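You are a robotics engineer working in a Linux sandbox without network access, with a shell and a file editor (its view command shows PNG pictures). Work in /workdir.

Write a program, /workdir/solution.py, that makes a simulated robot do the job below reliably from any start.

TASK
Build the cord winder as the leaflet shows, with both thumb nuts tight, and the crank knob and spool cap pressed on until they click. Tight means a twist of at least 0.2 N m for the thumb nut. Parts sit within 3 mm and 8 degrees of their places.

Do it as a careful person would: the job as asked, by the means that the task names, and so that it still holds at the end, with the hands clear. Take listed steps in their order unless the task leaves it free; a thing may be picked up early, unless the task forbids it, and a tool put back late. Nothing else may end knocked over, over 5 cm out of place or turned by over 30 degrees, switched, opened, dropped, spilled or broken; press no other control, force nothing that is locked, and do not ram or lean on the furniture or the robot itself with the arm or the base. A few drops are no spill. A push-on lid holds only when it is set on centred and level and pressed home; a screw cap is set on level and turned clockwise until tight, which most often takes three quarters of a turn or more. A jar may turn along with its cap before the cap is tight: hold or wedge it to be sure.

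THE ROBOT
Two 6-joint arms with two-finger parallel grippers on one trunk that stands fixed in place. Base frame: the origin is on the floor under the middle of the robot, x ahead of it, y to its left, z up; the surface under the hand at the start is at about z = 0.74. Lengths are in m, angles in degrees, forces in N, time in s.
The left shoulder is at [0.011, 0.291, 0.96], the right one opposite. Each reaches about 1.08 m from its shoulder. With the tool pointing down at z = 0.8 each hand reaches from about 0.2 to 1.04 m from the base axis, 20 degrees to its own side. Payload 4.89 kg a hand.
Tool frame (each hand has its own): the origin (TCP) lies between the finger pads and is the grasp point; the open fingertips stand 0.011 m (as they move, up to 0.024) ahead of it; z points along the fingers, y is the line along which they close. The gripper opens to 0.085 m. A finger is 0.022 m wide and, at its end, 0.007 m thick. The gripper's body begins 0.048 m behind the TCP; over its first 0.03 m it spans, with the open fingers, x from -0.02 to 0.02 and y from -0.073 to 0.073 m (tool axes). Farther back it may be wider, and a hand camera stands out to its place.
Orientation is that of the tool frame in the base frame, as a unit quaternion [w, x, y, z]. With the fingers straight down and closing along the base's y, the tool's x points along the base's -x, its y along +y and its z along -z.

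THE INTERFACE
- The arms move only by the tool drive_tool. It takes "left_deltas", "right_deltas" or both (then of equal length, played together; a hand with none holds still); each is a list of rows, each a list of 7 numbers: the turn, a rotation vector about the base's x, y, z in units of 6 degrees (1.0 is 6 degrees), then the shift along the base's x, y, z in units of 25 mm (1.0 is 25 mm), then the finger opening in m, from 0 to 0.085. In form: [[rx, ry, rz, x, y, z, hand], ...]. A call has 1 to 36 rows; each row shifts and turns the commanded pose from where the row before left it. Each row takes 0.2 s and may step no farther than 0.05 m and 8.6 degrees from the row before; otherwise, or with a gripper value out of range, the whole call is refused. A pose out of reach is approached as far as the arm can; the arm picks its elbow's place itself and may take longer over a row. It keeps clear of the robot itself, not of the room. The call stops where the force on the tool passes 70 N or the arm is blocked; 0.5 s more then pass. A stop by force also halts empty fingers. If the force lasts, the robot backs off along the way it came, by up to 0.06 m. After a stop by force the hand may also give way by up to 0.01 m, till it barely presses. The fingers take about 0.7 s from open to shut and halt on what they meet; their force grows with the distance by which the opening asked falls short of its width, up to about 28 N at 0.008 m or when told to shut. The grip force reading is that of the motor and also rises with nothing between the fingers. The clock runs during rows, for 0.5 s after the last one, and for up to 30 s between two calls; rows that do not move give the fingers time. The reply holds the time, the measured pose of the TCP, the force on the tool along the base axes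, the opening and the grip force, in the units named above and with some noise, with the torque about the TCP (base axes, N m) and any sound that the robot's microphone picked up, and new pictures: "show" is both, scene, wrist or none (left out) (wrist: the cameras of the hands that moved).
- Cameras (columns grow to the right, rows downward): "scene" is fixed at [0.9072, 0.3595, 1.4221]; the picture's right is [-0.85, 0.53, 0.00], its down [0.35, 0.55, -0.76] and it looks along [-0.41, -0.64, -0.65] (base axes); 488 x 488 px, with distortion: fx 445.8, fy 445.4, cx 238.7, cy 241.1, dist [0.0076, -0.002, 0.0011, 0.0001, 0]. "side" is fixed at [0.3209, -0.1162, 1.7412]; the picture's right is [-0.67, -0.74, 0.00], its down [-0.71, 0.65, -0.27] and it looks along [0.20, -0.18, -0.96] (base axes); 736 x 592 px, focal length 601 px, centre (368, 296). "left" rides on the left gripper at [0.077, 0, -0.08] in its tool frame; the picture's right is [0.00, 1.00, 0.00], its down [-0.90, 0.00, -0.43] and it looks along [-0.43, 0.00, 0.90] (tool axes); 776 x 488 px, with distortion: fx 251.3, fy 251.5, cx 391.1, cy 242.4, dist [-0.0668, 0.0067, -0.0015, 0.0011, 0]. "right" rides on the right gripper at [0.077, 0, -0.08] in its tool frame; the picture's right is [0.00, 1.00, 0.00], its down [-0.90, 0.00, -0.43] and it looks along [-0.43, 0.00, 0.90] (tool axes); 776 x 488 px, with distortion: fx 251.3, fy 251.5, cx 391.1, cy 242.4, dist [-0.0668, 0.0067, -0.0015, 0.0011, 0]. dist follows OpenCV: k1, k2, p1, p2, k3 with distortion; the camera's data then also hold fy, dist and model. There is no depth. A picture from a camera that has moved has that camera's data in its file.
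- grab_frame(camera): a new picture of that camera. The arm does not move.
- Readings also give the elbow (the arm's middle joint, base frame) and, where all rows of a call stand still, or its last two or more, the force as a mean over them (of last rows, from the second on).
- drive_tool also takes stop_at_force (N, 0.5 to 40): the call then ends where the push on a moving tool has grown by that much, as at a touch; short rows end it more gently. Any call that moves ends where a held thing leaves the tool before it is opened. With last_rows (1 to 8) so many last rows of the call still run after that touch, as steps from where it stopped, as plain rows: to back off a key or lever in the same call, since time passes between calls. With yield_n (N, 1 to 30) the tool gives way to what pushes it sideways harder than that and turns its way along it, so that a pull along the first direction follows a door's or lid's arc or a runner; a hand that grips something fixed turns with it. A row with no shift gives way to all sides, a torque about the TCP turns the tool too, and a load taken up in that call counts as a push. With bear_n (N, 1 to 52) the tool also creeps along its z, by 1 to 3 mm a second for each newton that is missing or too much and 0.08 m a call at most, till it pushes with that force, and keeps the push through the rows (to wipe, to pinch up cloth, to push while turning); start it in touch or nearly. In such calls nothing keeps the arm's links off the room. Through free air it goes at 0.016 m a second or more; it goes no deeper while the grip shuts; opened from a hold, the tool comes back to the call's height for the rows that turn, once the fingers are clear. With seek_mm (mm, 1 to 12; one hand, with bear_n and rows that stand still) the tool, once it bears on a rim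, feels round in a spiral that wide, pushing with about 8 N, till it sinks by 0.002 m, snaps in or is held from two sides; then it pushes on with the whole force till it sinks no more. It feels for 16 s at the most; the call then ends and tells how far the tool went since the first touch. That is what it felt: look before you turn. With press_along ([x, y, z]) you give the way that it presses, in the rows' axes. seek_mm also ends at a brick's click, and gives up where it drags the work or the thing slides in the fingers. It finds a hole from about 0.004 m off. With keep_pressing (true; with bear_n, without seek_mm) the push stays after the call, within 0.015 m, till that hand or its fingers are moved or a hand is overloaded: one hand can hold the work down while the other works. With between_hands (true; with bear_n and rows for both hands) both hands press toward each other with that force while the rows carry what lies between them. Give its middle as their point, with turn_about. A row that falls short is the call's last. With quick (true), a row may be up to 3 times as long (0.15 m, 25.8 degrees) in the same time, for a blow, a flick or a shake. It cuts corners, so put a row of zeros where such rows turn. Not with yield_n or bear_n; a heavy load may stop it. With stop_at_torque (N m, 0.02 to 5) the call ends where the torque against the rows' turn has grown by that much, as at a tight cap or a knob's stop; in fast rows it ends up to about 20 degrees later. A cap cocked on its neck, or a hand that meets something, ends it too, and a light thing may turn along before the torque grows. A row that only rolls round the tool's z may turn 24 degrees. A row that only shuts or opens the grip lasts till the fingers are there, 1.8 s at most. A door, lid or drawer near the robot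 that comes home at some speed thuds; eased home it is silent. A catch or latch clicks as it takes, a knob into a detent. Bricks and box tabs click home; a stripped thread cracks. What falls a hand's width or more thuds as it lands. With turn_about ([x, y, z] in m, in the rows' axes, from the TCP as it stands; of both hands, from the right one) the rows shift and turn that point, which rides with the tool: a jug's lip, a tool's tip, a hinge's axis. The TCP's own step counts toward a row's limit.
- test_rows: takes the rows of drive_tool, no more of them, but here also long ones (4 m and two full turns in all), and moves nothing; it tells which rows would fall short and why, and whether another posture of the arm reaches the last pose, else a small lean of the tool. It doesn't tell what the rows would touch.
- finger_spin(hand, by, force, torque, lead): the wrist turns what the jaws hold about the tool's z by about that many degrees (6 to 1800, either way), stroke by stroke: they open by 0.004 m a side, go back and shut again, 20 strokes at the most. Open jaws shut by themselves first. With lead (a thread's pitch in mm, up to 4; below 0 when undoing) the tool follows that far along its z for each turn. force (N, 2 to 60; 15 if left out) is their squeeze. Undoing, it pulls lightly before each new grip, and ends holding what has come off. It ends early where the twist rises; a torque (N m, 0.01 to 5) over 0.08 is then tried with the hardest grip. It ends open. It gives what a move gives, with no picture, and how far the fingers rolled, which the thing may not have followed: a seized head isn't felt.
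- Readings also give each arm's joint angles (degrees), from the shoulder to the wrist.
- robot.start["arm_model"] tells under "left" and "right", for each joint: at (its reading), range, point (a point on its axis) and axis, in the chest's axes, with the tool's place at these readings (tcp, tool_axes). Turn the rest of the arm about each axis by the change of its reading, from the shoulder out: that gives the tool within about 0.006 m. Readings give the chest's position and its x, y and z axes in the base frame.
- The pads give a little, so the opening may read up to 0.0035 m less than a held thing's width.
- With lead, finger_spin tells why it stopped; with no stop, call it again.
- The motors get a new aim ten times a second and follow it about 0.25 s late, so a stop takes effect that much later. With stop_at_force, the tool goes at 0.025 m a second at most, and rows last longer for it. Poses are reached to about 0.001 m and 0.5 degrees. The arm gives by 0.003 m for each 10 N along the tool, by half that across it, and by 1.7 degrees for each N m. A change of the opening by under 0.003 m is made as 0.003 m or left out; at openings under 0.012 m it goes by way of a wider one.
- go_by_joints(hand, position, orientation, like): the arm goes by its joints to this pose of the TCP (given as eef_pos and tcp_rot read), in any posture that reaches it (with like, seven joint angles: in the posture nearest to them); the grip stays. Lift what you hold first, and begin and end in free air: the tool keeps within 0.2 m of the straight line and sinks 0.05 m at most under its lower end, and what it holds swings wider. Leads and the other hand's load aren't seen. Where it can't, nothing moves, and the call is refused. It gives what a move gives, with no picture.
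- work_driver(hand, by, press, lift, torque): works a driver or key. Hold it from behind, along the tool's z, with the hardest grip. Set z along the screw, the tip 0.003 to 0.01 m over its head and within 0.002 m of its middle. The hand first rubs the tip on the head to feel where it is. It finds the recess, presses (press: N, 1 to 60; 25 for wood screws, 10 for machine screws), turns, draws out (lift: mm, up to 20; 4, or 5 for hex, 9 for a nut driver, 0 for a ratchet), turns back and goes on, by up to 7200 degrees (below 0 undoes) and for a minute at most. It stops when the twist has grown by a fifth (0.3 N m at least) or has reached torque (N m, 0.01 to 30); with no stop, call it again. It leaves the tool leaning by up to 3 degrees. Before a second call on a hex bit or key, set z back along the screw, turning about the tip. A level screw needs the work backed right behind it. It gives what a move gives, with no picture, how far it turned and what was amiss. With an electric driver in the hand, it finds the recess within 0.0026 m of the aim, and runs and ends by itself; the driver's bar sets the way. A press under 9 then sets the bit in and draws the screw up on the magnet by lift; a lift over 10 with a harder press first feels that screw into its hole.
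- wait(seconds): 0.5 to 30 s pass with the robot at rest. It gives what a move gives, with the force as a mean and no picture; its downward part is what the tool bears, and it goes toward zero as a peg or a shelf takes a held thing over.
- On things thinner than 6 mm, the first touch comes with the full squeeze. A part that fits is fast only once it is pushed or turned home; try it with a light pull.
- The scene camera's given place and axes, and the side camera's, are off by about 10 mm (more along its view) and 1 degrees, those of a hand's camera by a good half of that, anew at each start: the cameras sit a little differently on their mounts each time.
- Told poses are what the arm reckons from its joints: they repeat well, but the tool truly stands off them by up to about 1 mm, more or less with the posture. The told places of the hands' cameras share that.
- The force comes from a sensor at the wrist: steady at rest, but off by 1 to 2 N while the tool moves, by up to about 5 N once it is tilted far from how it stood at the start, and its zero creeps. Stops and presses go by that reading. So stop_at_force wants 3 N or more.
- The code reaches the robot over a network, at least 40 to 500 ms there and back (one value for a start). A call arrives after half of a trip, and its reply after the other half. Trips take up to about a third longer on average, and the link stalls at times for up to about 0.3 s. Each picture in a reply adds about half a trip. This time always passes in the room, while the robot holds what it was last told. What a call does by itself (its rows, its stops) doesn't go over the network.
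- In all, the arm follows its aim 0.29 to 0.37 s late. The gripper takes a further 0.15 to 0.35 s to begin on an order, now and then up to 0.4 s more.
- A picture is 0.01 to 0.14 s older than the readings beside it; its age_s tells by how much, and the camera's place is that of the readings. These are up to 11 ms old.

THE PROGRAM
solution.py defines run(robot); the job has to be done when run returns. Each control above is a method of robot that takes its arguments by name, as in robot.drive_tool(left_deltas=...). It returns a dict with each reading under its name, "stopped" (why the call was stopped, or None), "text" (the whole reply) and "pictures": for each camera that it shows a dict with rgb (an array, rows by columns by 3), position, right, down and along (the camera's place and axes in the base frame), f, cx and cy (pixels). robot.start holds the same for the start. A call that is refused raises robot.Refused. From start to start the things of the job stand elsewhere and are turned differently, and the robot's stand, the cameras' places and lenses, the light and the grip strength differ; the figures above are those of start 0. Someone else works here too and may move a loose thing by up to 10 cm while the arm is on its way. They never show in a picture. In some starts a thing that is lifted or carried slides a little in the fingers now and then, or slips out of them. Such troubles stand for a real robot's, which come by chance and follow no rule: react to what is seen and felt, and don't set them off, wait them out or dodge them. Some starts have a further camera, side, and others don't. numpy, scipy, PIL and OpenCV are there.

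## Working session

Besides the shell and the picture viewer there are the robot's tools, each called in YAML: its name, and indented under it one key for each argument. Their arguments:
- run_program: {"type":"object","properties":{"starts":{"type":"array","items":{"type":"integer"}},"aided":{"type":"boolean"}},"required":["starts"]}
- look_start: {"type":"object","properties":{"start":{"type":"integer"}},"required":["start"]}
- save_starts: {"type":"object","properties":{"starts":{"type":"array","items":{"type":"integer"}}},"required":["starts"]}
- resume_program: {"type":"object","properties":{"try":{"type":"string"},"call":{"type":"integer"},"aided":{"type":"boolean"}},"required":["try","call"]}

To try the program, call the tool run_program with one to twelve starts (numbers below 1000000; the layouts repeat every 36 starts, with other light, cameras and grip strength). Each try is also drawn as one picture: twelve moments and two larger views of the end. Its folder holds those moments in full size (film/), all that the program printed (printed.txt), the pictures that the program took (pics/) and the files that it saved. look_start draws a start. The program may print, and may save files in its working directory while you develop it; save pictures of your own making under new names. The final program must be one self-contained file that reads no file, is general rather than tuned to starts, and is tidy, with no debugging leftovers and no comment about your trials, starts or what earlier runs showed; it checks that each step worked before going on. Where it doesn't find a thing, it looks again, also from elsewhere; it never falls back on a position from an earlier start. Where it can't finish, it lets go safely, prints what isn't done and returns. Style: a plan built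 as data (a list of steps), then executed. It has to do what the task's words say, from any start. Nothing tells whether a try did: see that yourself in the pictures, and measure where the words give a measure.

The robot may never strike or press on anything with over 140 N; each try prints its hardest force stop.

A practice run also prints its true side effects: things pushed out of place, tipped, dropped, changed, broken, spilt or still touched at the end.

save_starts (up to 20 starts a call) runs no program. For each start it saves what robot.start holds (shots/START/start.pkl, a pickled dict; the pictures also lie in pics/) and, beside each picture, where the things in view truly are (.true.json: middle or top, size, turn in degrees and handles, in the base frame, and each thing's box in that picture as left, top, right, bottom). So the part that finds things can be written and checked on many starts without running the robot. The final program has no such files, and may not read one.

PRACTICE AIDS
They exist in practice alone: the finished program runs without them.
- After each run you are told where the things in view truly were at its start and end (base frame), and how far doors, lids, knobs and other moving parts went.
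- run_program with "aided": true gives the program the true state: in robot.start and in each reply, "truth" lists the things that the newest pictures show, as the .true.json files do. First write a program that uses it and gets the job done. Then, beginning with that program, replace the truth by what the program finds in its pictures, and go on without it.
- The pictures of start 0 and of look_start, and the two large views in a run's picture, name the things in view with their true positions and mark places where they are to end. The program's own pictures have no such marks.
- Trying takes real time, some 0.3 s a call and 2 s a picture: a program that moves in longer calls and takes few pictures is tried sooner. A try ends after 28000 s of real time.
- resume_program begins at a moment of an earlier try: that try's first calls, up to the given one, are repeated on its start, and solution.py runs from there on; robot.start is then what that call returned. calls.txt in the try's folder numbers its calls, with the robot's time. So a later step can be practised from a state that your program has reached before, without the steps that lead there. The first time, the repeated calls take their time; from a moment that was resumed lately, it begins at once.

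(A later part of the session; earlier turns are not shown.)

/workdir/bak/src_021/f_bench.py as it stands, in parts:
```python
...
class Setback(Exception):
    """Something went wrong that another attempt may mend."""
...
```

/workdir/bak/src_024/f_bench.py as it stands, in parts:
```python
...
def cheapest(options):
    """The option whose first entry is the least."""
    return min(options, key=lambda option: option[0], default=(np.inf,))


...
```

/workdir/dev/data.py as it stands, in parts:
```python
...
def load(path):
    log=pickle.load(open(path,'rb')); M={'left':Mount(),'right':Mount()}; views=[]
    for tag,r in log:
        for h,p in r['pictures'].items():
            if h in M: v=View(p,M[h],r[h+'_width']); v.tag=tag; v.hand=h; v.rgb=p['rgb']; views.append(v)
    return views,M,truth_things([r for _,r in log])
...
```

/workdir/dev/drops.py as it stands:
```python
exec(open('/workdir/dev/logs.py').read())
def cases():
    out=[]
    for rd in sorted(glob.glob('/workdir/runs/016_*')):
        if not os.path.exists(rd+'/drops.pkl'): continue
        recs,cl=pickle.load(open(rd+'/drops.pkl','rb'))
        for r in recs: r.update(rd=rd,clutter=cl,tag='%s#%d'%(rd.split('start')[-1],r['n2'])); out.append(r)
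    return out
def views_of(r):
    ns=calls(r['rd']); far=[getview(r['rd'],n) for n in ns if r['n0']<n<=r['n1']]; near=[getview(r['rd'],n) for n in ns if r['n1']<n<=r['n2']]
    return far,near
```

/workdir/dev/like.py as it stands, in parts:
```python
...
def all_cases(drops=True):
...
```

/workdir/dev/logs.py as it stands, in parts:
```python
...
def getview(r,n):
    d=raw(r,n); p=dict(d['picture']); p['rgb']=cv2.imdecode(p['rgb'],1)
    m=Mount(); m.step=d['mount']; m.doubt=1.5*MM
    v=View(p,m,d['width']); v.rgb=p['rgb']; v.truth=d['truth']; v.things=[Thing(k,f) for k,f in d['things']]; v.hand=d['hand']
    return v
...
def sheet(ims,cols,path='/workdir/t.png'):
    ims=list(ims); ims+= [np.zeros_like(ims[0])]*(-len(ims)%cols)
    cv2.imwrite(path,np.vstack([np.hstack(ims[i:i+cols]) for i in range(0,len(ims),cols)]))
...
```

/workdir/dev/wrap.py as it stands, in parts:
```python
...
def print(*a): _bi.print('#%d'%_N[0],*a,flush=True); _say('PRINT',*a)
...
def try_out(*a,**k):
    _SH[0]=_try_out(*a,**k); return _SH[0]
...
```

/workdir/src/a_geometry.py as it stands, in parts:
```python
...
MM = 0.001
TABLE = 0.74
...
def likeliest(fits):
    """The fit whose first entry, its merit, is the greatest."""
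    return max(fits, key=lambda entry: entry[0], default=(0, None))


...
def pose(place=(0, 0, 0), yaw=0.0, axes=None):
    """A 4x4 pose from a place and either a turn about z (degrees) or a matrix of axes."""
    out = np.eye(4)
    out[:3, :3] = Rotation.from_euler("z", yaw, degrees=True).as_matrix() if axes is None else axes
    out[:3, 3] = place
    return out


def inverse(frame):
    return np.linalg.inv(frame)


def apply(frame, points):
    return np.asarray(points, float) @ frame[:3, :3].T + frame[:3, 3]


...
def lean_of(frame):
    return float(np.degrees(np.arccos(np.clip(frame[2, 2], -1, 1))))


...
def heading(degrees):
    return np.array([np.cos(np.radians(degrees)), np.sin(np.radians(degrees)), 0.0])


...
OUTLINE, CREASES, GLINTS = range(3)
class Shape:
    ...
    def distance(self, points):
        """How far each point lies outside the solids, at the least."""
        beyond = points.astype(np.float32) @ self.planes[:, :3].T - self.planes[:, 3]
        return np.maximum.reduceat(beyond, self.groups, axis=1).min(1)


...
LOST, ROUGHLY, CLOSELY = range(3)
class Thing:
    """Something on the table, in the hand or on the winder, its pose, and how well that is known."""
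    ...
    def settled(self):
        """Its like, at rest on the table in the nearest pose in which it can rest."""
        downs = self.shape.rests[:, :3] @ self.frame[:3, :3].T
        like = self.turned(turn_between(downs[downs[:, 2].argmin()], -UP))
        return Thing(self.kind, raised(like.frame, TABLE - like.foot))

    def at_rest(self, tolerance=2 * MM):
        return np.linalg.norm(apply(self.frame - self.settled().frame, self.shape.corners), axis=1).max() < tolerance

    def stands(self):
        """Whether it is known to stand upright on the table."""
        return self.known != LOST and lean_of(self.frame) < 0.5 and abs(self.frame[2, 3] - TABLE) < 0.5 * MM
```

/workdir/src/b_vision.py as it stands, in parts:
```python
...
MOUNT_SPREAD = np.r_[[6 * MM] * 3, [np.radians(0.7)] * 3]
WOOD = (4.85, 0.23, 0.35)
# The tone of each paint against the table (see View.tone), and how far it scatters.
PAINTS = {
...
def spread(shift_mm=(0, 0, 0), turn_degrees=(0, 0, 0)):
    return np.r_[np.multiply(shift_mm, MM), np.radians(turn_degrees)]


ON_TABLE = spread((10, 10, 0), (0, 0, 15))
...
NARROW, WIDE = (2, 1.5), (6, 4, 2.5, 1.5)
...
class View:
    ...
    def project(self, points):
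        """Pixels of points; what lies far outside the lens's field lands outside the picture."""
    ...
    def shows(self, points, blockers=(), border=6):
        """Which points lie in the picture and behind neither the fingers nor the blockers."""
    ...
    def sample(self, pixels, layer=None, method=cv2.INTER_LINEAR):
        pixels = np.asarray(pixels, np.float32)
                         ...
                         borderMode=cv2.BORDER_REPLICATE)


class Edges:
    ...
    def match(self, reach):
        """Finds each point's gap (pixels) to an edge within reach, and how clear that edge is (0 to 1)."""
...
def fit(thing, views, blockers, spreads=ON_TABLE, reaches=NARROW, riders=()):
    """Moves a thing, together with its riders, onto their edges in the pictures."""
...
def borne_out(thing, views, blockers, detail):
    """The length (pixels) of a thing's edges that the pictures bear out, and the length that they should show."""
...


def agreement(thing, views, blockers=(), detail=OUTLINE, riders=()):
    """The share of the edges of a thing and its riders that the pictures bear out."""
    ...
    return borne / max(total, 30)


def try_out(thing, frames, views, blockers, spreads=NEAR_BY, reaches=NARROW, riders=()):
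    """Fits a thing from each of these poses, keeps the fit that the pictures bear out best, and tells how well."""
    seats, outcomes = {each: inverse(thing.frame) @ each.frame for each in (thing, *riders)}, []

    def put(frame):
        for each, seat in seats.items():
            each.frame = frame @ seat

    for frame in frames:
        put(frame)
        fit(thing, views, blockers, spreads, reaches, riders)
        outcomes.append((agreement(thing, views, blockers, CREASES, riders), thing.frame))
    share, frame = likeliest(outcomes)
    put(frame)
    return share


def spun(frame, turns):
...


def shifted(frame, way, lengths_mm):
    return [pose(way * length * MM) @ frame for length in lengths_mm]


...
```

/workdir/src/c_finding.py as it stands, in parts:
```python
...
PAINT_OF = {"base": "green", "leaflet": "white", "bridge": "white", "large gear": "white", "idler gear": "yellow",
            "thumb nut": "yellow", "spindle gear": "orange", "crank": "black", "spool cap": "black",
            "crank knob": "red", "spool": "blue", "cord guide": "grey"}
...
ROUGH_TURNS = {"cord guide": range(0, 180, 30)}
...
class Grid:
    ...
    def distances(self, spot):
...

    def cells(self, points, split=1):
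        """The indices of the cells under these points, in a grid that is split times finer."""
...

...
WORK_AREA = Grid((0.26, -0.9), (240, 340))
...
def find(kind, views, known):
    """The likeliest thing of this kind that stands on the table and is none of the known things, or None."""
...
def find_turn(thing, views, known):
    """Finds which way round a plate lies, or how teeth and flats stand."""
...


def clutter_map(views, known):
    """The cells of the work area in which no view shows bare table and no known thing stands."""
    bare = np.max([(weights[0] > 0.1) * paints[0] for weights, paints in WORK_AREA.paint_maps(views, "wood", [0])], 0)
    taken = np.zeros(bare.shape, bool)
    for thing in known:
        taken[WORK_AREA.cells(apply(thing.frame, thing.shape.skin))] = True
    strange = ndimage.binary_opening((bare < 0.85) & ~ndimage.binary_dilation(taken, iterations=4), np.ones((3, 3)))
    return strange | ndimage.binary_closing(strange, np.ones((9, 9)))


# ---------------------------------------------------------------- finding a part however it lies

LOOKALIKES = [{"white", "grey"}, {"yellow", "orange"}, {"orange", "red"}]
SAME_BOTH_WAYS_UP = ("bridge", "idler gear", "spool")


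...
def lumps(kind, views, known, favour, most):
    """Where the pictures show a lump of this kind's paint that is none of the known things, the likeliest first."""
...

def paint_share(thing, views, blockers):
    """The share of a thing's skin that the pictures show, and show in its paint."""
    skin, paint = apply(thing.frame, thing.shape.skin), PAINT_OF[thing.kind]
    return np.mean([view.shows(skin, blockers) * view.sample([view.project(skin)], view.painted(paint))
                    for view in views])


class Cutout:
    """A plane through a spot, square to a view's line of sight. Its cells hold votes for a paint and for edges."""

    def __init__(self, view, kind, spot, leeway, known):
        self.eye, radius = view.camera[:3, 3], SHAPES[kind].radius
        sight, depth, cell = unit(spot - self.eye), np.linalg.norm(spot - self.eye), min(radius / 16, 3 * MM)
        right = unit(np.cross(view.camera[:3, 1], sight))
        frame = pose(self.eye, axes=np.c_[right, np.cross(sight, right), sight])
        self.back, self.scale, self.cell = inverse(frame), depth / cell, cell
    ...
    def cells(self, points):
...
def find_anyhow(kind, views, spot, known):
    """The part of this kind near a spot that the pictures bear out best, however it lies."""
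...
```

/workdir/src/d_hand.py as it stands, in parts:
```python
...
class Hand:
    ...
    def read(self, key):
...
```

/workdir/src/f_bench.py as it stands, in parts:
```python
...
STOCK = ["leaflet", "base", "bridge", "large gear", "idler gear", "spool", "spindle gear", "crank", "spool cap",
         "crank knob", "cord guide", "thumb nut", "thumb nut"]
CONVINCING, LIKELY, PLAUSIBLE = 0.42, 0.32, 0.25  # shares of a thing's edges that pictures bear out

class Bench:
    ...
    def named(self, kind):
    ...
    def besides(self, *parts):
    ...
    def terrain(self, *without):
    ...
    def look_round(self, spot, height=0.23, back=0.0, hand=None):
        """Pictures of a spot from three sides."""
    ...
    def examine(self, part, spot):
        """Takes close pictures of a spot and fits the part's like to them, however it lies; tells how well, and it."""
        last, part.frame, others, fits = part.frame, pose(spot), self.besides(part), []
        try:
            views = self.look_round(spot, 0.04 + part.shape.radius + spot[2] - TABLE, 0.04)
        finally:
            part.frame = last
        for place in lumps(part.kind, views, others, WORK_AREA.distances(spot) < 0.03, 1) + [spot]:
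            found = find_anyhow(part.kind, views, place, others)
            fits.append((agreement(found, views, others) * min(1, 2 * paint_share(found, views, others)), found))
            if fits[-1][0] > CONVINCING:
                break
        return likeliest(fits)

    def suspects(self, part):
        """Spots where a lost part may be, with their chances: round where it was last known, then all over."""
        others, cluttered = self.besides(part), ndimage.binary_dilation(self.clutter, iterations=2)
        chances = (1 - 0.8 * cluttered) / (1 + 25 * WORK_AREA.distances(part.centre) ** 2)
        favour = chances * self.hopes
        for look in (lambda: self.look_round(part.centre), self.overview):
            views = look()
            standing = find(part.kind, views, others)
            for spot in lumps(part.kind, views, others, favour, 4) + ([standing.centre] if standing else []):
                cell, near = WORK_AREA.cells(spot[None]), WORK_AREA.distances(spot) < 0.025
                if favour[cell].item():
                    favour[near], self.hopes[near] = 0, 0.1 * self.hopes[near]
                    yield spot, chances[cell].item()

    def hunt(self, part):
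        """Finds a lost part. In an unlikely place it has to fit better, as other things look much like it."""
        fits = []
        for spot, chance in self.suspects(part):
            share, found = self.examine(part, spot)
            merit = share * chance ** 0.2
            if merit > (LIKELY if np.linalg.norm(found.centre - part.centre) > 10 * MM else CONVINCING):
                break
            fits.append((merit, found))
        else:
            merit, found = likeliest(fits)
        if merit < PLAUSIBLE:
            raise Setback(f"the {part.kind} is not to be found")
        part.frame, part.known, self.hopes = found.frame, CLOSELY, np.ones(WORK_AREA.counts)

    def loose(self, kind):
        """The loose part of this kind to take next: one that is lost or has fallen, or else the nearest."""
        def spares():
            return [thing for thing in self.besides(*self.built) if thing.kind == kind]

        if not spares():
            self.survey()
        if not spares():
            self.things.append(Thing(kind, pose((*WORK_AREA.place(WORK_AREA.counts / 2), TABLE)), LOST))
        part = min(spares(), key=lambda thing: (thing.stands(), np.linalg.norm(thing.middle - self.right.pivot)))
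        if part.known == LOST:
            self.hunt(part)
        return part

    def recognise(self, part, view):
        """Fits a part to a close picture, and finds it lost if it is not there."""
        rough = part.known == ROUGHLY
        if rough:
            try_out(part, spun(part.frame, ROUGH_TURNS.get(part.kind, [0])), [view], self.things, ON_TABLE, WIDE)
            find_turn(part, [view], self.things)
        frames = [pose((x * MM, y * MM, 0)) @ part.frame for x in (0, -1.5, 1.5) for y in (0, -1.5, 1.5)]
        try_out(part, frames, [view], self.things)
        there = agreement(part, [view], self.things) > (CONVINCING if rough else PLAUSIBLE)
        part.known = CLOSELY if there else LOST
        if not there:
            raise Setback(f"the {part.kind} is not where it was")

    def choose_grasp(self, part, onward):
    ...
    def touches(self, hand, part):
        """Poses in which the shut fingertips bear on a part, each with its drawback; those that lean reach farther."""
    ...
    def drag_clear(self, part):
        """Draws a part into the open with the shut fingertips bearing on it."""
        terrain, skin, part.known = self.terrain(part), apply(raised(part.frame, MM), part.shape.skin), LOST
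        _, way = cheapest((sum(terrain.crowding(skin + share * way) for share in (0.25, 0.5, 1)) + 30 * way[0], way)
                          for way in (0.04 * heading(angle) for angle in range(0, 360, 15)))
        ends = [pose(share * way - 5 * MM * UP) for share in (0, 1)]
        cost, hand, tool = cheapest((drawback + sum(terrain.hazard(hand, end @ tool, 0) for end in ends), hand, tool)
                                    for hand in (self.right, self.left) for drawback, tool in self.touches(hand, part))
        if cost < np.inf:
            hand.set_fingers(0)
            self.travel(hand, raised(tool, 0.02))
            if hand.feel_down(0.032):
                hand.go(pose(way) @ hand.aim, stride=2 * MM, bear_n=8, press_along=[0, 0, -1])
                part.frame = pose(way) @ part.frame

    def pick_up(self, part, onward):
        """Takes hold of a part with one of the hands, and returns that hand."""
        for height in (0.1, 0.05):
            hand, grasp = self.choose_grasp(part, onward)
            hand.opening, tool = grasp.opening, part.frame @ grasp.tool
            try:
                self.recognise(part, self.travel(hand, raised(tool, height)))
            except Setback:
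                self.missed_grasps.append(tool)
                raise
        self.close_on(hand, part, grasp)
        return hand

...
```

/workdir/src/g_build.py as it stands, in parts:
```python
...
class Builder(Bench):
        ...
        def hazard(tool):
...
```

```bash
cd /workdir && export OMP_NUM_THREADS=1 OPENBLAS_NUM_THREADS=1; cat /tmp/d0.txt /tmp/d1.txt; pgrep -f drop_fits; cat > /tmp/e.py <<'EOF'
import glob,cv2,numpy as np,re
for rd in sorted(glob.glob('/workdir/runs/03[67]_*'))[::2]:
    fs=sorted(glob.glob(rd+'/pics/*_right.png'))
    P=np.array([[np.percentile(cv2.imread(f)[::8,::8].mean(2),q) for q in (50,70,80)] for f in fs[::2]])
    print(rd[-3:],len(fs),*[np.percentile(P[:,k],(2,25,50,75,98)).astype(int) for k in range(3)])
EOF
python /tmp/e.py; sed -n 1,200p src/b_vision.py | grep -n "image" ; grep -n "\.image" src/*.py; ls dev/sv | head -50; cat dev/sv_an.py | head -30
```

```text
14561
14563
140 86 [ 98 110 116 126 138] [111 127 131 143 153] [114 134 143 153 162]
142 86 [105 113 123 126 135] [116 129 136 138 149] [123 137 143 146 157]
144 92 [106 119 124 132 139] [118 136 142 148 156] [124 145 153 161 174]
146 113 [114 126 132 141 156] [127 142 147 156 173] [134 152 156 164 180]
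148 45 [67 72 74 76 83] [ 77  85  88  90 100] [ 82  91  96 100 114]
150 82 [138 148 155 163 179] [153 163 176 183 190] [159 170 185 195 205]
44:        self.image = cv2.GaussianBlur(picture["rgb"].astype(np.float32), (0, 0), 0.6)
80:        shown = ((pixels > border) & (pixels < np.array(self.image.shape[1::-1]) - border)).all(1)
96:        tone = cv2.transform(np.log(self.image + 4), np.array([[1 / 3, 1 / 3, 1 / 3], [1, -1, 0], [0, 1, -1]]))
112:        height, width = self.image.shape[:2]
119:        return cv2.remap(self.image if layer is None else layer, pixels[..., 0], pixels[..., 1], method,
src/b_vision.py:44:        self.image = cv2.GaussianBlur(picture["rgb"].astype(np.float32), (0, 0), 0.6)
src/b_vision.py:80:        shown = ((pixels > border) & (pixels < np.array(self.image.shape[1::-1]) - border)).all(1)
src/b_vision.py:96:        tone = cv2.transform(np.log(self.image + 4), np.array([[1 / 3, 1 / 3, 1 / 3], [1, -1, 0], [0, 1, -1]]))
src/b_vision.py:112:        height, width = self.image.shape[:2]
src/b_vision.py:119:        return cv2.remap(self.image if layer is None else layer, pixels[..., 0], pixels[..., 1], method,
022_start11.pkl
022_start13.pkl
022_start15.pkl
022_start18.pkl
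022_start19.pkl
022_start20.pkl
022_start23.pkl
022_start7.pkl
023_start24.pkl
023_start27.pkl
023_start29.pkl
023_start30.pkl
023_start31.pkl
023_start33.pkl
023_start34.pkl
023_start35.pkl
025_start36.pkl
025_start37.pkl
025_start39.pkl
025_start42.pkl
025_start45.pkl
025_start50.pkl
025_start52.pkl
025_start57.pkl
027_start108.pkl
027_start109.pkl
027_start110.pkl
027_start111.pkl
027_start112.pkl
027_start113.pkl
027_start114.pkl
027_start115.pkl
028_start116.pkl
028_start117.pkl
028_start118.pkl
028_start119.pkl
028_start120.pkl
028_start121.pkl
028_start122.pkl
028_start123.pkl
029_start124.pkl
029_start125.pkl
029_start126.pkl
029_start127.pkl
029_start128.pkl
029_start129.pkl
029_start130.pkl
029_start131.pkl
a.log
b.log
import pickle,glob,numpy as np
from collections import defaultdict
np.set_printoptions(precision=2,suppress=True,linewidth=220)
D={f.split('/')[-1][:-4]:pickle.load(open(f,'rb')) for f in sorted(glob.glob('/workdir/dev/sv/*.pkl'))}
kinds=sorted({r['kind'] for d in D.values() for r in d['rec']})
merits={'s*a':lambda r:r['score']*r['agr'],'s^.5*a':lambda r:r['score']**.5*r['agr'],'s*a^2':lambda r:r['score']*r['agr']**2,'s*a^3':lambda r:r['score']*r['agr']**3,'s*cre^2':lambda r:r['score']*r['cre']**2,'s*a*med':lambda r:r['score']*r['agr']*np.median(r['each'] or [0]),'s*a*min':lambda r:r['score']*r['agr']*np.min(r['each'] or [0])}
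for k in kinds:
    T=[(n,r) for n,d in D.items() for r in d['rec'] if r['kind']==k and r['d']<.006];F=[(n,r) for n,d in D.items() for r in d['rec'] if r['kind']==k and r['d']>.03]
    print(k,len(T),'rank max',max(r['rank'] for n,r in T),'true score',np.sort([r['score'] for n,r in T])[:4],'agr',np.sort([r['agr'] for n,r in T])[:4],'| false score',np.sort([r['score'] for n,r in F])[-3:],'agr',np.sort([r['agr'] for n,r in F])[-4:])
    for name,m in merits.items():
        q=[]
        for n,d in D.items():
            t=sorted([m(r) for nn,r in T if nn==n]);f=[m(r) for nn,r in F if nn==n]
            need=2 if k=='thumb nut' else 1
            q.append((t[-need] if len(t)>=need else 0)/max(f+[1e-3]))
        p=2 if name in('s*a^2','s*cre^2','s*a*med','s*a*min') else 3 if name=='s*a^3' else 1
        print('    %-8s'%name,np.sort(q)[:5])
```

```bash
cd /workdir && python - <<'EOF'
import re
p='src/b_vision.py'; s=open(p).read()
s=s.replace('''        self.image = cv2.GaussianBlur(picture["rgb"].astype(np.float32), (0, 0), 0.6)
''','''        image = cv2.GaussianBlur(picture["rgb"].astype(np.float32), (0, 0), 0.6)
        self.image = image * np.float32(BRIGHTNESS / max(np.percentile(image[::8, ::8].mean(2), 70), 20))
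''')
s=s.replace('''WOOD = (4.85, 0.23, 0.35)
''','''BRIGHTNESS = 140  # every picture is levelled to this, whatever the light and the camera
WOOD = (4.85, 0.23, 0.35)
''')
open(p,'w').write(s)
EOF
cat dev/lib.py | head; cat dev/sv_collect.py; sleep 200; pgrep -f drop_fits; python -c "
import pickle
for h in (0,1): d=pickle.load(open('/workdir/dev/drop_fits%d.pkl'%h,'rb')); print(len(d),sum(v[1] for v in d.values()))"
```

```text
import sys,glob,pickle,os,json,time
for _f in sorted(glob.glob('/workdir/src/*.py')):
    exec(compile(open(_f).read(),_f,'exec'))
import os
os.environ['OMP_NUM_THREADS']=os.environ['OPENBLAS_NUM_THREADS']='1'
exec(open('/workdir/dev/off.py').read().split("if __name__")[0])
import pickle
cv2.setNumThreads(1)
NAME={'winder base':'base','gear bridge':'bridge','empty spool':'spool'}
def truth(n):
    T={}
    for f in glob.glob('/workdir/shots/%d/pics/*.true.json'%(n%36)):
        for t in json.load(open(f))['things']: T[(NAME.get(t['name'],t['name']),round(t['centre'][0],2),round(t['centre'][1],2))]=np.array(t['centre'])
    return [(k[0],c) for k,c in T.items()]
if __name__=='__main__':
  for r in sys.argv[1:]:
    if os.path.exists(f'dev/sv/{r}.pkl'): continue
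    P=pics(r)[:10]
    if [h for n,h,f in P]!=['left']*3+['right']*7: print(r,'skip');continue
    b,views=surveyed(r);T=truth(int(r.split('start')[1]));rec=[]
    for kind in sorted(set(STOCK)-{'leaflet','base','bridge'}):
        known=[t for t in b.things if STOCK.index(t.kind)<STOCK.index(kind)]
        for rank,(t,s) in enumerate([c for c in candidates(kind,views,[b.named('leaflet')],14) if not any(overlaps(c[0],k) for k in known)]):
            near=nearest(views,t);try_out(t,spun(t.frame,ROUGH_TURNS.get(kind,[0])),near,known,ON_TABLE,WIDE)
            d=min([np.linalg.norm((c-t.middle)[:2]) for k,c in T if k==kind]+[9])
            rec.append(dict(kind=kind,rank=rank,score=s,agr=agreement(t,near,known),cre=agreement(t,near,known,CREASES),each=[agreement(t,[v],known) for v in near],d=d,at=t.middle))
    pickle.dump(dict(rec=rec,things=[(t.kind,t.frame) for t in b.things],clutter=b.clutter,mounts=(b.left.mount.step,b.right.mount.step),truth=T),open(f'dev/sv/{r}.pkl','wb'))
    print(r,len(b.things),[(t.kind,t.middle) for t in b.things if t.kind!='leaflet' and min([np.linalg.norm((c-t.middle)[:2]) for k,c in T if k==t.kind]+[9])>.008],flush=True)
14561
22 22
24 23
```

```bash
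cd /workdir && export OMP_NUM_THREADS=1 OPENBLAS_NUM_THREADS=1; cat > dev/like2.py <<'EOF'
exec(open('/workdir/dev/like.py').read().split("if __name__")[0])
cv2.setNumThreads(1)
def extra():
    ns={}; exec(open('/workdir/dev/off.py').read().split("if __name__")[0],ns)
    b,views=ns['surveyed']('037_start148'); P={n:(h,f) for n,h,f in ns['pics']('037_start148')}
    close=[ns['view_of'](b,*P[n]) for n in (21,23,24)]
    ns['calibrate'](b.besides(b.named('leaflet')),views+close,(4,2.5,1.5,1.5))
    g=b.named('large gear'); others=b.besides(g)
    for label,spot,c in (('T',(.79,.114,.746),(43,46,48)),('F',(1.002,.126,.77),(54,56,57))):
        vs=[ns['view_of'](b,*P[n]) for n in c]
        yield '148old',label,ns['find_anyhow'](g.kind,vs,np.array(spot),others),vs,others
out=[]
for tag,label,f,views,others in itertools.chain(all_cases(),extra()):
    paint=paint_share(f,views,others)
    if paint<.2: continue
    skin=apply(f.frame,f.shape.skin)
    each=[];
    for v in views:
        c=Thing(f.kind,f.frame); fit(c,[v],others,spread((1,1,1)),(3,2,1.5)); each.append(borne_out(c,[v],others,OUTLINE))
    b,t=sum(each)
    out.append(dict(tag=tag,label=label,kind=f.kind,mid=f.middle,lean=lean_of(f.frame),agr=agreement(f,views,others),paint=paint,refit=b/max(t,30),
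      rest=np.linalg.norm(apply(f.frame - f.settled().frame, f.shape.corners), axis=1).max(),foot=f.foot-TABLE,
      touch=min(o.shape.distance(apply(inverse(o.frame),skin)).min() for o in others)))
pickle.dump(out,open('/workdir/dev/like2.pkl','wb'))
EOF
time python dev/like2.py; cat > /tmp/c.py <<'EOF'
import pickle,numpy as np
R=pickle.load(open('/workdir/dev/like2.pkl','rb'))
for k in sorted({r['kind'] for r in R}):
    print('==',k)
    for r in sorted([r for r in R if r['kind']==k],key=lambda r:(r['label'] in 'TD',r['agr']*min(1,2*r['paint']))):
        m=r['agr']*min(1,2*r['paint'])
        if r['label'] in 'Fx' and m<0.2 or r['label'] in 'TD' and m>.55 and r['rest']<.003: continue
        print('  %-8s %s lean %3.0f old %.2f refit %.2f paint %.2f rest %4.1f foot %4.1f touch %.0f'%(r['tag'],r['label'],r['lean'],m,r['refit'],r['paint'],r['rest']*1e3,r['foot']*1e3,r['touch']*1e3))
EOF
python /tmp/c.py
```

```text
== bridge
  146#201  F lean  20 old 0.29 refit 0.37 paint 0.97 rest 20.6 foot  9.5 touch 198
  6#89     x lean  83 old 0.35 refit 0.45 paint 0.47 rest  2.2 foot -0.7 touch 28
  128#179  F lean   6 old 0.37 refit 0.40 paint 0.80 rest  4.0 foot -0.3 touch 228
  147#170  F lean  21 old 0.38 refit 0.39 paint 0.78 rest 12.2 foot  0.2 touch 211
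  133#169  F lean  13 old 0.44 refit 0.50 paint 0.74 rest 17.2 foot  7.1 touch 226
  9#40     D lean   0 old 0.54 refit 0.56 paint 0.73 rest  0.0 foot  0.0 touch -1
  14#33    D lean   4 old 0.89 refit 0.91 paint 0.66 rest 14.5 foot -0.3 touch 0
== cord guide
  146#58   F lean  55 old 0.28 refit 0.29 paint 0.56 rest 29.8 foot  0.0 touch 26
  22#47    D lean  90 old 0.45 refit 0.59 paint 0.74 rest  0.0 foot  0.0 touch 22
  26#72    D lean  90 old 0.54 refit 0.61 paint 0.78 rest  0.0 foot  0.0 touch 10
  6#33     D lean  90 old 0.63 refit 0.54 paint 0.55 rest 14.4 foot 14.4 touch 1
== crank
  9#138    D lean  20 old 0.54 refit 0.56 paint 0.79 rest 16.2 foot -0.0 touch 1
  6#117    D lean   0 old 0.66 refit 0.66 paint 0.54 rest 14.1 foot 13.9 touch 0
== crank knob
  128#171  F lean  93 old 0.28 refit 0.29 paint 0.68 rest 14.8 foot 13.4 touch 187
  144#185  F lean  88 old 0.29 refit 0.32 paint 0.71 rest 14.9 foot 13.4 touch 254
  133#166  F lean 179 old 0.33 refit 0.34 paint 0.83 rest  5.0 foot  4.7 touch 239
  147#167  F lean 106 old 0.34 refit 0.35 paint 0.68 rest 21.5 foot 14.8 touch 178
  148#186  F lean 155 old 0.37 refit 0.37 paint 0.80 rest 12.3 foot  5.2 touch 193
  146#198  F lean   1 old 0.41 refit 0.44 paint 0.79 rest 10.0 foot  9.6 touch 180
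== idler gear
  146#173  x lean   2 old 0.57 refit 0.68 paint 0.63 rest  4.5 foot  3.1 touch 72
  148#177  T lean   0 old 0.36 refit 0.56 paint 0.75 rest  0.0 foot  0.0 touch 94
  133#137  T lean   0 old 0.49 refit 0.56 paint 0.82 rest  3.0 foot  2.8 touch 66
  128#107  T lean   0 old 0.51 refit 0.53 paint 0.87 rest  0.0 foot  0.0 touch 35
  144#156  T lean   0 old 0.52 refit 0.53 paint 0.85 rest  0.0 foot  0.0 touch 66
  9#68     D lean   0 old 0.59 refit 0.55 paint 0.50 rest 14.5 foot 14.2 touch 0
== large gear
  146#145  F lean  34 old 0.22 refit 0.28 paint 0.39 rest 62.3 foot 31.6 touch 17
  148old   F lean  69 old 0.36 refit 0.37 paint 0.51 rest 19.1 foot  7.4 touch 20
  148old   T lean   0 old 0.31 refit 0.54 paint 0.79 rest  0.0 foot  0.0 touch 83
  128#161  T lean   0 old 0.33 refit 0.45 paint 0.68 rest  0.0 foot  0.0 touch 87
  148#171  T lean   0 old 0.35 refit 0.55 paint 0.79 rest  0.0 foot  0.0 touch 83
  9#124    D lean  40 old 0.48 refit 0.51 paint 0.81 rest 49.9 foot 14.3 touch 0
  144#138  T lean   0 old 0.49 refit 0.51 paint 0.86 rest  0.0 foot  0.0 touch 91
  147#87   T lean   0 old 0.52 refit 0.53 paint 0.84 rest  0.0 foot  0.0 touch 28
== spindle gear
  146#43   F lean  62 old 0.22 refit 0.23 paint 0.58 rest 40.0 foot -5.1 touch 248
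  147#157  T lean   1 old 0.46 refit 0.59 paint 0.74 rest  2.4 foot  2.1 touch 80
  144#111  T lean   0 old 0.47 refit 0.48 paint 0.83 rest  0.0 foot  0.0 touch 29
  9#96     D lean   0 old 0.48 refit 0.52 paint 0.73 rest  0.0 foot  0.0 touch 13
  128#136  T lean   0 old 0.49 refit 0.49 paint 0.81 rest  0.0 foot  0.0 touch 52
  22#33    D lean 100 old 0.53 refit 0.56 paint 0.87 rest  0.0 foot  0.0 touch 2
  133#93   T lean   0 old 0.55 refit 0.55 paint 0.85 rest  0.0 foot  0.0 touch 28
  26#47    D lean  76 old 0.57 refit 0.58 paint 0.79 rest 42.3 foot 14.1 touch 0
  146#176  T lean   0 old 0.57 refit 0.64 paint 0.75 rest  3.9 foot  3.7 touch 101
== spool
  22#119   D lean  31 old 0.61 refit 0.62 paint 0.88 rest 38.1 foot 13.8 touch 0
  6#145    D lean  33 old 0.67 refit 0.68 paint 0.81 rest 39.0 foot 13.7 touch 0
== spool cap
  133#30   F lean 120 old 0.30 refit 0.30 paint 0.50 rest 12.1 foot -7.2 touch 256
  9#110    D lean  14 old 0.65 refit 0.64 paint 0.53 rest  6.2 foot -0.0 touch 1
== thumb nut
  144#144  F lean  67 old 0.26 refit 0.26 paint 0.50 rest  5.8 foot -1.7 touch -5
  144#175  F lean  18 old 0.26 refit 0.32 paint 0.81 rest 20.0 foot 13.8 touch 194
  133#155  F lean  78 old 0.33 refit 0.33 paint 0.88 rest 16.2 foot 13.4 touch 186
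  146#188  F lean 102 old 0.38 refit 0.38 paint 0.88 rest 18.0 foot 14.8 touch 108
  146#167  x lean  41 old 0.47 refit 0.49 paint 0.52 rest  0.0 foot  0.0 touch 67
  22#89    D lean 180 old 0.41 refit 0.60 paint 0.60 rest  0.0 foot  0.0 touch 23
  148#132  T lean   0 old 0.43 refit 0.57 paint 0.65 rest  0.0 foot  0.0 touch 66
  133#143  T lean   5 old 0.43 refit 0.45 paint 0.60 rest  4.5 foot  2.7 touch 73
  128#154  T lean   0 old 0.46 refit 0.54 paint 0.70 rest  0.0 foot  0.0 touch 51
  32#118   D lean 180 old 0.46 refit 0.57 paint 0.71 rest  0.0 foot  0.0 touch 8
  144#102  T lean   0 old 0.48 refit 0.55 paint 0.79 rest  0.0 foot  0.0 touch 73
  26#33    D lean  90 old 0.48 refit 0.49 paint 0.57 rest 15.0 foot 14.8 touch 1
  133#120  T lean   0 old 0.49 refit 0.59 paint 0.55 rest  0.0 foot  0.0 touch 23
  148#126  T lean   0 old 0.49 refit 0.58 paint 0.78 rest  0.0 foot  0.0 touch 87
  128#124  T lean   0 old 0.50 refit 0.57 paint 0.62 rest  0.0 foot  0.0 touch 41
  144#162  T lean   0 old 0.50 refit 0.54 paint 0.86 rest  0.0 foot  0.0 touch 54
  6#131    D lean 180 old 0.51 refit 0.67 paint 0.59 rest  0.0 foot  0.0 touch 97
  147#129  T lean   0 old 0.52 refit 0.59 paint 0.70 rest  0.0 foot  0.0 touch 25
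  146#142  T lean   0 old 0.53 refit 0.62 paint 0.69 rest  0.0 foot  0.0 touch 64
  147#147  T lean   0 old 0.55 refit 0.62 paint 0.57 rest  0.0 foot  0.0 touch 53
real	1m58.969s
user	1m56.056s
sys	0m1.306s
```

```bash
cd /workdir && export OMP_NUM_THREADS=1 OPENBLAS_NUM_THREADS=1; cat > dev/t_recog.py <<'EOF'
exec(open('/workdir/dev/logs.py').read())
import re
cv2.setNumThreads(1)
half=int(sys.argv[1]);out=[];rng=np.random.default_rng(half)
def rough(part,view,things):
    try_out(part, spun(part.frame, ROUGH_TURNS.get(part.kind, [0])), [view], things, ON_TABLE, WIDE)
    find_turn(part, [view], things)
    frames = [pose((x * MM, y * MM, 0)) @ part.frame for x in (0, -1.5, 1.5) for y in (0, -1.5, 1.5)]
    try_out(part, frames, [view], things)
for rd in sorted(glob.glob('/workdir/runs/031_*'))[half::2]:
    seen=set()
    for l in open(rd+'/dev.log'):
        m=re.match(r'#(\d+) t\d+  recognise ([a-z ]+?)  \[',l)
        if not m or m[2] in seen or m[2]=='bridge': continue
        seen.add(m[2]); v=getview(rd,int(m[1])); p=min([t for t in v.things if t.kind==m[2]],key=lambda t:np.linalg.norm(t.middle-v.tool[:3,3]))
        if not p.stands(): continue
        rough(p,v,v.things); true=p.frame; mid=p.middle; others=[t for t in v.things if t is not p]
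        out.append((m[2],0,0,agreement(p,[v],v.things),paint_share(p,[v],others)))
        for d in (6,10,15,22):
            p.frame=pose(heading(rng.uniform(0,360))*d*MM)@true; rough(p,v,v.things)
            out.append((m[2],d,np.linalg.norm(p.middle-mid)*1000,agreement(p,[v],v.things),paint_share(p,[v],others)))
pickle.dump(out,open('/tmp/recog%d.pkl'%half,'wb'))
EOF
time (python dev/t_recog.py 0 & python dev/t_recog.py 1; wait); python - <<'EOF'
import pickle,numpy as np
R=sum((pickle.load(open('/tmp/recog%d.pkl'%h,'rb')) for h in (0,1)),[])
np.set_printoptions(precision=2,linewidth=200,suppress=True)
for k in sorted({r[0] for r in R}):
    T=np.array([r[1:] for r in R if r[0]==k and r[1]==0]);F=np.array([r[1:] for r in R if r[0]==k and r[2]>1.5])
    print(k,'true agr',np.sort(T[:,2])[:3],'paint',np.sort(T[:,3])[:3],'| wrong',len(F),'of',4*len(T))
    for f in F[np.argsort(-F[:,2])][:4]: print('     ',f)
EOF
```

```text
cord guide true agr [0.51 0.53 0.6 ] paint [0.18 0.73 0.8 ] | wrong 25 of 28
      [10.    7.65  0.53  0.7 ]
      [10.    9.26  0.49  0.71]
      [15.    9.26  0.49  0.71]
      [6.   8.84 0.45 0.71]
crank true agr [0.55 0.61 0.65] paint [0.76 0.82 0.83] | wrong 24 of 28
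      [6.   4.27 0.44 0.72]
      [6.   1.67 0.4  0.82]
      [15.    5.95  0.34  0.76]
      [10.    5.46  0.27  0.58]
crank knob true agr [0.61 0.73 0.83] paint [0.75 0.8  0.8 ] | wrong 20 of 28
      [15.   13.3   0.28  0.35]
      [10.    5.09  0.28  0.75]
      [10.   13.72  0.28  0.31]
      [10.   12.85  0.24  0.33]
idler gear true agr [0.47 0.51 0.59] paint [0.85 0.88 0.9 ] | wrong 22 of 28
      [6.   3.36 0.33 0.85]
      [10.    4.12  0.31  0.88]
      [10.    3.12  0.31  0.85]
      [10.    3.02  0.26  0.91]
large gear true agr [0.53 0.55 0.56] paint [0.86 0.88 0.89] | wrong 24 of 32
      [10.    4.19  0.31  0.84]
      [10.    3.44  0.29  0.8 ]
      [10.    4.41  0.28  0.8 ]
      [10.    4.58  0.25  0.84]
spindle gear true agr [0.4  0.47 0.49] paint [0.83 0.86 0.87] | wrong 28 of 28
      [6.   3.85 0.37 0.81]
      [6.   3.63 0.37 0.79]
      [10.    5.09  0.36  0.73]
      [10.    5.54  0.34  0.77]
spool true agr [0.72 0.74 0.75] paint [0.84 0.85 0.86] | wrong 17 of 28
      [10.   11.54  0.18  0.76]
      [15.   11.51  0.18  0.83]
      [10.   10.41  0.15  0.85]
      [22.   13.43  0.14  0.71]
spool cap true agr [0.87 0.88 0.89] paint [0.8  0.86 0.88] | wrong 16 of 28
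      [10.    3.73  0.33  0.68]
      [15.    3.7   0.27  0.75]
      [10.    3.68  0.23  0.8 ]
      [15.    4.04  0.22  0.7 ]
thumb nut true agr [0.57 0.62 0.68] paint [0.28 0.29 0.58] | wrong 22 of 28
      [ 6.   10.39  0.38  0.43]
      [15.   10.49  0.37  0.43]
      [10.    9.85  0.26  0.58]
      [10.   10.12  0.23  0.7 ]
real	0m48.180s
user	1m27.704s
sys	0m0.268s
```

```bash
cd /workdir && export OMP_NUM_THREADS=1 OPENBLAS_NUM_THREADS=1; python - <<'EOF'
p='src/b_vision.py'; s=open(p).read()
s=s.replace('''def shifted(frame, way, lengths_mm):
''','''def scattered(frames, step):
    return [pose((x, y, 0)) @ frame for frame in frames for x, y in itertools.product((0, -step, step), repeat=2)]


def shifted(frame, way, lengths_mm):
''')
s=s.replace('''def try_out(thing''','''def agreement_apart(thing, views, blockers):
    """The same, with the thing free to shift a little from view to view, as the arm's told poses do."""
    likes = [Thing(thing.kind, thing.frame) for _ in views]
    for like, view in zip(likes, views):
        fit(like, [view], blockers, spread((1, 1, 1)), (3, 2, 1.5))
    borne, total = sum(borne_out(like, [view], blockers, OUTLINE) for like, view in zip(likes, views))
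    return borne / max(total, 30)


def try_out(thing''')
open(p,'w').write(s)
p='src/a_geometry.py'; s=open(p).read()
s=s.replace('''    def stands(self):
''','''    def touches(self, other):
        return other.shape.distance(apply(inverse(other.frame) @ self.frame, self.shape.skin)).min() < 3 * MM

    def stands(self):
''')
open(p,'w').write(s)
p='src/f_bench.py'; s=open(p).read()
old=s[s.index('        for place in lumps(part.kind, views, others, WORK_AREA.distances(spot) < 0.03, 1)'):s.index('    def loose(self, kind):')]
new='''        for place in lumps(part.kind, views, others, WORK_AREA.distances(spot) < 0.03, 1) + [spot]:
            found = find_anyhow(part.kind, views, place, others)
            fits.append((credence(found, views, others), found))
            if fits[-1][0] > CONVINCING:
                break
        return likeliest(fits)

    def suspects(self, part):
        """Spots on the open table where a lost part may be, with their chances: near by first, then all over."""
        others, cluttered = self.besides(part), ndimage.binary_dilation(self.clutter, iterations=2)
        chances = (1 - 0.8 * cluttered) / (1 + 25 * WORK_AREA.distances(part.centre) ** 2)
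        favour = chances * self.hopes * open_table(self.clutter)
        for look in (lambda: self.look_round(part.centre), self.overview):
            views = look()
            standing = find(part.kind, views, others)
            for spot in lumps(part.kind, views, others, favour, 4) + ([standing.centre] if standing else []):
                cell, near = WORK_AREA.cells(spot[None]), WORK_AREA.distances(spot) < 0.025
                if favour[cell].item():
                    favour[near], self.hopes[near] = 0, 0.1 * self.hopes[near]
                    yield spot, chances[cell].item()

    def hunt(self, part):
        """Finds a lost part. In an unlikely place it has to fit better, as other things look much like it."""
        fits = []
        for spot, chance in self.suspects(part):
            share, found = self.examine(part, spot)
            fits.append((share * chance ** 0.2, found))
            if fits[-1][0] > (LIKELY if np.linalg.norm(found.centre - part.centre) > 10 * MM else CONVINCING):
                break
        merit, found = likeliest(fits)
        if merit < PLAUSIBLE:
            raise Setback(f"the {part.kind} is not to be found")
        part.frame, part.known, self.hopes = found.frame, CLOSELY, np.ones(WORK_AREA.counts)

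'''
s=s.replace(old,new)
s=s.replace('''            try_out(part, spun(part.frame, ROUGH_TURNS.get(part.kind, [0])), [view], self.things, ON_TABLE, WIDE)
            find_turn(part, [view], self.things)
        frames = [pose((x * MM, y * MM, 0)) @ part.frame for x in (0, -1.5, 1.5) for y in (0, -1.5, 1.5)]
        try_out(part, frames, [view], self.things)
''','''            frames = scattered(spun(part.frame, ROUGH_TURNS.get(part.kind, [0])), 6 * MM)
            try_out(part, frames, [view], self.things, ON_TABLE, WIDE)
            find_turn(part, [view], self.things)
        try_out(part, scattered([part.frame], 1.5 * MM), [view], self.things)
''')
s=s.replace('''            except Setback:
                self.missed_grasps.append(tool)
                raise
''','''            except Setback:
                part.known = LOST
                self.missed_grasps.append(tool)
                raise
''')
s=s.replace('''        there = agreement(part, [view], self.things) > (CONVINCING if rough else PLAUSIBLE)
        part.known = CLOSELY if there else LOST
        if not there:
            raise Setback(f"the {part.kind} is not where it was")
''','''        if agreement(part, [view], self.things) < (CONVINCING if rough else PLAUSIBLE):
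            raise Setback(f"the {part.kind} is not where it was")
        part.known = CLOSELY
''').replace('''"""Fits a part to a close picture, and finds it lost if it is not there."""''','''"""Fits a part to a close picture, and makes sure that it is there."""''')
s=s.replace("0.42, 0.32, 0.25","0.42, 0.35, 0.25")
open(p,'w').write(s)
p='src/c_finding.py'; s=open(p).read()
old=s[s.index('def paint_share('):s.index('class Cutout')]
new='''def credence(part, views, others):
    """How far a fit is to be believed: by its edges, by its paint, and by whether anything holds it up."""
    skin, paint = apply(part.frame, part.shape.skin), PAINT_OF[part.kind]
    painted = np.mean([view.shows(skin, others) * view.sample([view.project(skin)], view.painted(paint))
                       for view in views])
    held_up = part.at_rest(5 * MM) or any(map(part.touches, others))
    return agreement_apart(part, views, others) * min(1, 2 * painted) * (1 if held_up else 0.6)


'''
s=s.replace(old,new)
s=s.replace('''    return strange | ndimage.binary_closing(strange, np.ones((9, 9)))
''','''    return strange | ndimage.binary_closing(strange, np.ones((9, 9)))


def open_table(clutter):
    """The cells that lie off every wide stretch of clutter, which may be furniture of any height."""
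    wide = ndimage.binary_erosion(clutter, np.ones((21, 21)), border_value=1)
    return ~ndimage.binary_dilation(wide, np.ones((29, 29)))
''')
open(p,'w').write(s)
EOF
grep -n "recognise\|touches" src/*.py
sed -i 's/^def rough(part,view,things):/def rough(part,view,things):\n    class B: pass\n    b=B(); b.things=things; part.known=ROUGHLY\n    with contextlib.suppress(Setback): Bench.recognise(b,part,view)\ndef old(part,view,things):/' dev/t_recog.py
sed -i 's/paint_share(p,\[v\],others)/0/g; s/rough(p,v,v.things); true=p.frame; mid=p.middle;/f0=p.frame; old(p,v,v.things); true=p.frame; mid=p.middle; p.frame=f0; rough(p,v,v.things);/; s/out.append((m\[2\],0,0,/out.append((m[2],0,np.linalg.norm(p.middle-mid)*1000,/' dev/t_recog.py
time (python dev/t_recog.py 0 & python dev/t_recog.py 1; wait); python - <<'EOF'
import pickle,numpy as np
R=sum((pickle.load(open('/tmp/recog%d.pkl'%h,'rb')) for h in (0,1)),[])
np.set_printoptions(precision=2,linewidth=200,suppress=True)
for k in sorted({r[0] for r in R}):
    T=np.array([r[1:] for r in R if r[0]==k and r[1]==0]);F=np.array([r[1:] for r in R if r[0]==k and r[2]>1.5])
    print(k,'true agr',np.sort(T[:,2])[:3],'moved',np.sort(T[:,1])[-3:],'| wrong',len(F),'of',4*len(T))
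    for f in F[np.argsort(-F[:,2])][:3]: print('     ',f)
EOF
```

```text
src/a_geometry.py:323:    def touches(self, other):
src/c_finding.py:165:    held_up = part.at_rest(5 * MM) or any(map(part.touches, others))
src/f_bench.py:178:    def recognise(self, part, view):
src/f_bench.py:214:    def touches(self, hand, part):
src/f_bench.py:232:                                    for hand in (self.right, self.left) for drawback, tool in self.touches(hand, part))
src/f_bench.py:246:                self.recognise(part, self.travel(hand, raised(tool, height)))
src/f_bench.py:316:        """Lowers the held part until it or a finger touches, and lets it go."""
cord guide true agr [0.51 0.53 0.6 ] moved [0.01 0.02 0.03] | wrong 13 of 28
      [15.    9.26  0.49  0.  ]
      [22.    7.75  0.47  0.  ]
      [15.    3.93  0.39  0.  ]
crank true agr [0.55 0.61 0.65] moved [0.   0.01 0.02] | wrong 11 of 28
      [15.    2.18  0.49  0.  ]
      [15.    2.3   0.38  0.  ]
      [22.   15.39  0.28  0.  ]
crank knob true agr [0.61 0.73 0.83] moved [0.02 0.03 0.04] | wrong 9 of 28
      [15.   13.3   0.28  0.  ]
      [22.   13.36  0.24  0.  ]
      [15.   13.18  0.24  0.  ]
idler gear true agr [0.47 0.51 0.59] moved [0.   0.05 0.07] | wrong 10 of 28
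      [15.    3.13  0.26  0.  ]
      [15.    4.01  0.25  0.  ]
      [15.    5.51  0.2   0.  ]
large gear true agr [0.53 0.54 0.57] moved [0.07 0.08 0.08] | wrong 14 of 32
      [15.    3.49  0.36  0.  ]
      [15.    2.1   0.31  0.  ]
      [15.    4.15  0.3   0.  ]
spindle gear true agr [0.4  0.47 0.49] moved [0.   0.   0.18] | wrong 15 of 28
      [15.    5.47  0.38  0.  ]
      [10.    5.29  0.37  0.  ]
      [15.    5.56  0.32  0.  ]
spool true agr [0.72 0.74 0.74] moved [0.01 0.02 0.02] | wrong 8 of 28
      [22.   11.98  0.19  0.  ]
      [15.   11.83  0.18  0.  ]
      [22.   28.7   0.17  0.  ]
spool cap true agr [0.87 0.88 0.88] moved [0.02 0.03 0.06] | wrong 8 of 28
      [22.    3.65  0.29  0.  ]
      [15.    4.04  0.22  0.  ]
      [22.    5.35  0.18  0.  ]
thumb nut true agr [0.57 0.6  0.68] moved [0.02 0.03 0.16] | wrong 10 of 28
      [15.   10.4   0.45  0.  ]
      [15.   10.37  0.37  0.  ]
      [15.   10.48  0.31  0.  ]
real	1m36.158s
user	2m52.892s
sys	0m0.292s
```

```bash
cd /workdir && sed -i 's/def touches(self, hand, part):/def bearing_poses(self, hand, part):/' src/f_bench.py && python - <<'EOF'
p='/workdir/src/f_bench.py'; s=open(p).read()
s=s.replace('''        cost, hand, tool = cheapest((drawback + sum(terrain.hazard(hand, end @ tool, 0) for end in ends), hand, tool)
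                                    for hand in (self.right, self.left) for drawback, tool in self.touches(hand, part))
''','''        cost, hand, tool = cheapest(
            (drawback + sum(terrain.hazard(hand, end @ tool, 0) for end in ends), hand, tool)
            for hand in (self.right, self.left) for drawback, tool in self.bearing_poses(hand, part))
''')
open(p,'w').write(s)
EOF
cat > /tmp/f.py <<'EOF'
exec(open('/workdir/dev/logs.py').read())
ims=[];worst=[]
for f in sorted(glob.glob('/workdir/dev/sv/*.pkl')):
    d=pickle.load(open(f,'rb'));c=d['clutter'];o=open_table(c);dist=ndimage.distance_transform_edt(o)*4
    parts=[(k,p) for k,p in d['truth'] if k in STOCK]
    worst.append(min((dist[WORK_AREA.cells(p[None])].item(),k,f[-12:-4]) for k,p in parts))
    im=np.zeros(c.shape+(3,),np.uint8)+200;im[~o]=(150,150,255);im[c]//=2
    for k,p in parts: r,cc=WORK_AREA.cells(p[None]);cv2.circle(im,(int(cc[0]),int(r[0])),3,(0,120,0),-1)
    if '128' in f or len(ims)<11 and hash(f)%3==0:
        for p in ((.95,.37),(.886,.426),(.358,-.614)): r,cc=WORK_AREA.cells(np.array([p]));cv2.circle(im,(int(cc[0]),int(r[0])),3,(255,0,0),-1)
        im=im[::-1,::-1].copy();cv2.putText(im,f[-12:-4],(4,16),0,.5,(0,0,0),1);ims.append(im)
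print(sorted(worst)[:10]);sheet(ims[-12:],4)
EOF
python /tmp/f.py
```

```text
[(32.0, 'idler gear', 'start112'), (48.0, 'large gear', 'start109'), (52.0, 'thumb nut', 'start110'), (60.0, 'spindle gear', '_start57'), (60.0, 'spindle gear', 'start129'), (63.245553203367585, 'spindle gear', '_start42'), (64.0, 'thumb nut', 'start130'), (64.62197768561404, 'spindle gear', 'start114'), (80.0, 'thumb nut', '_start18'), (96.0, 'thumb nut', 'start126')]
```

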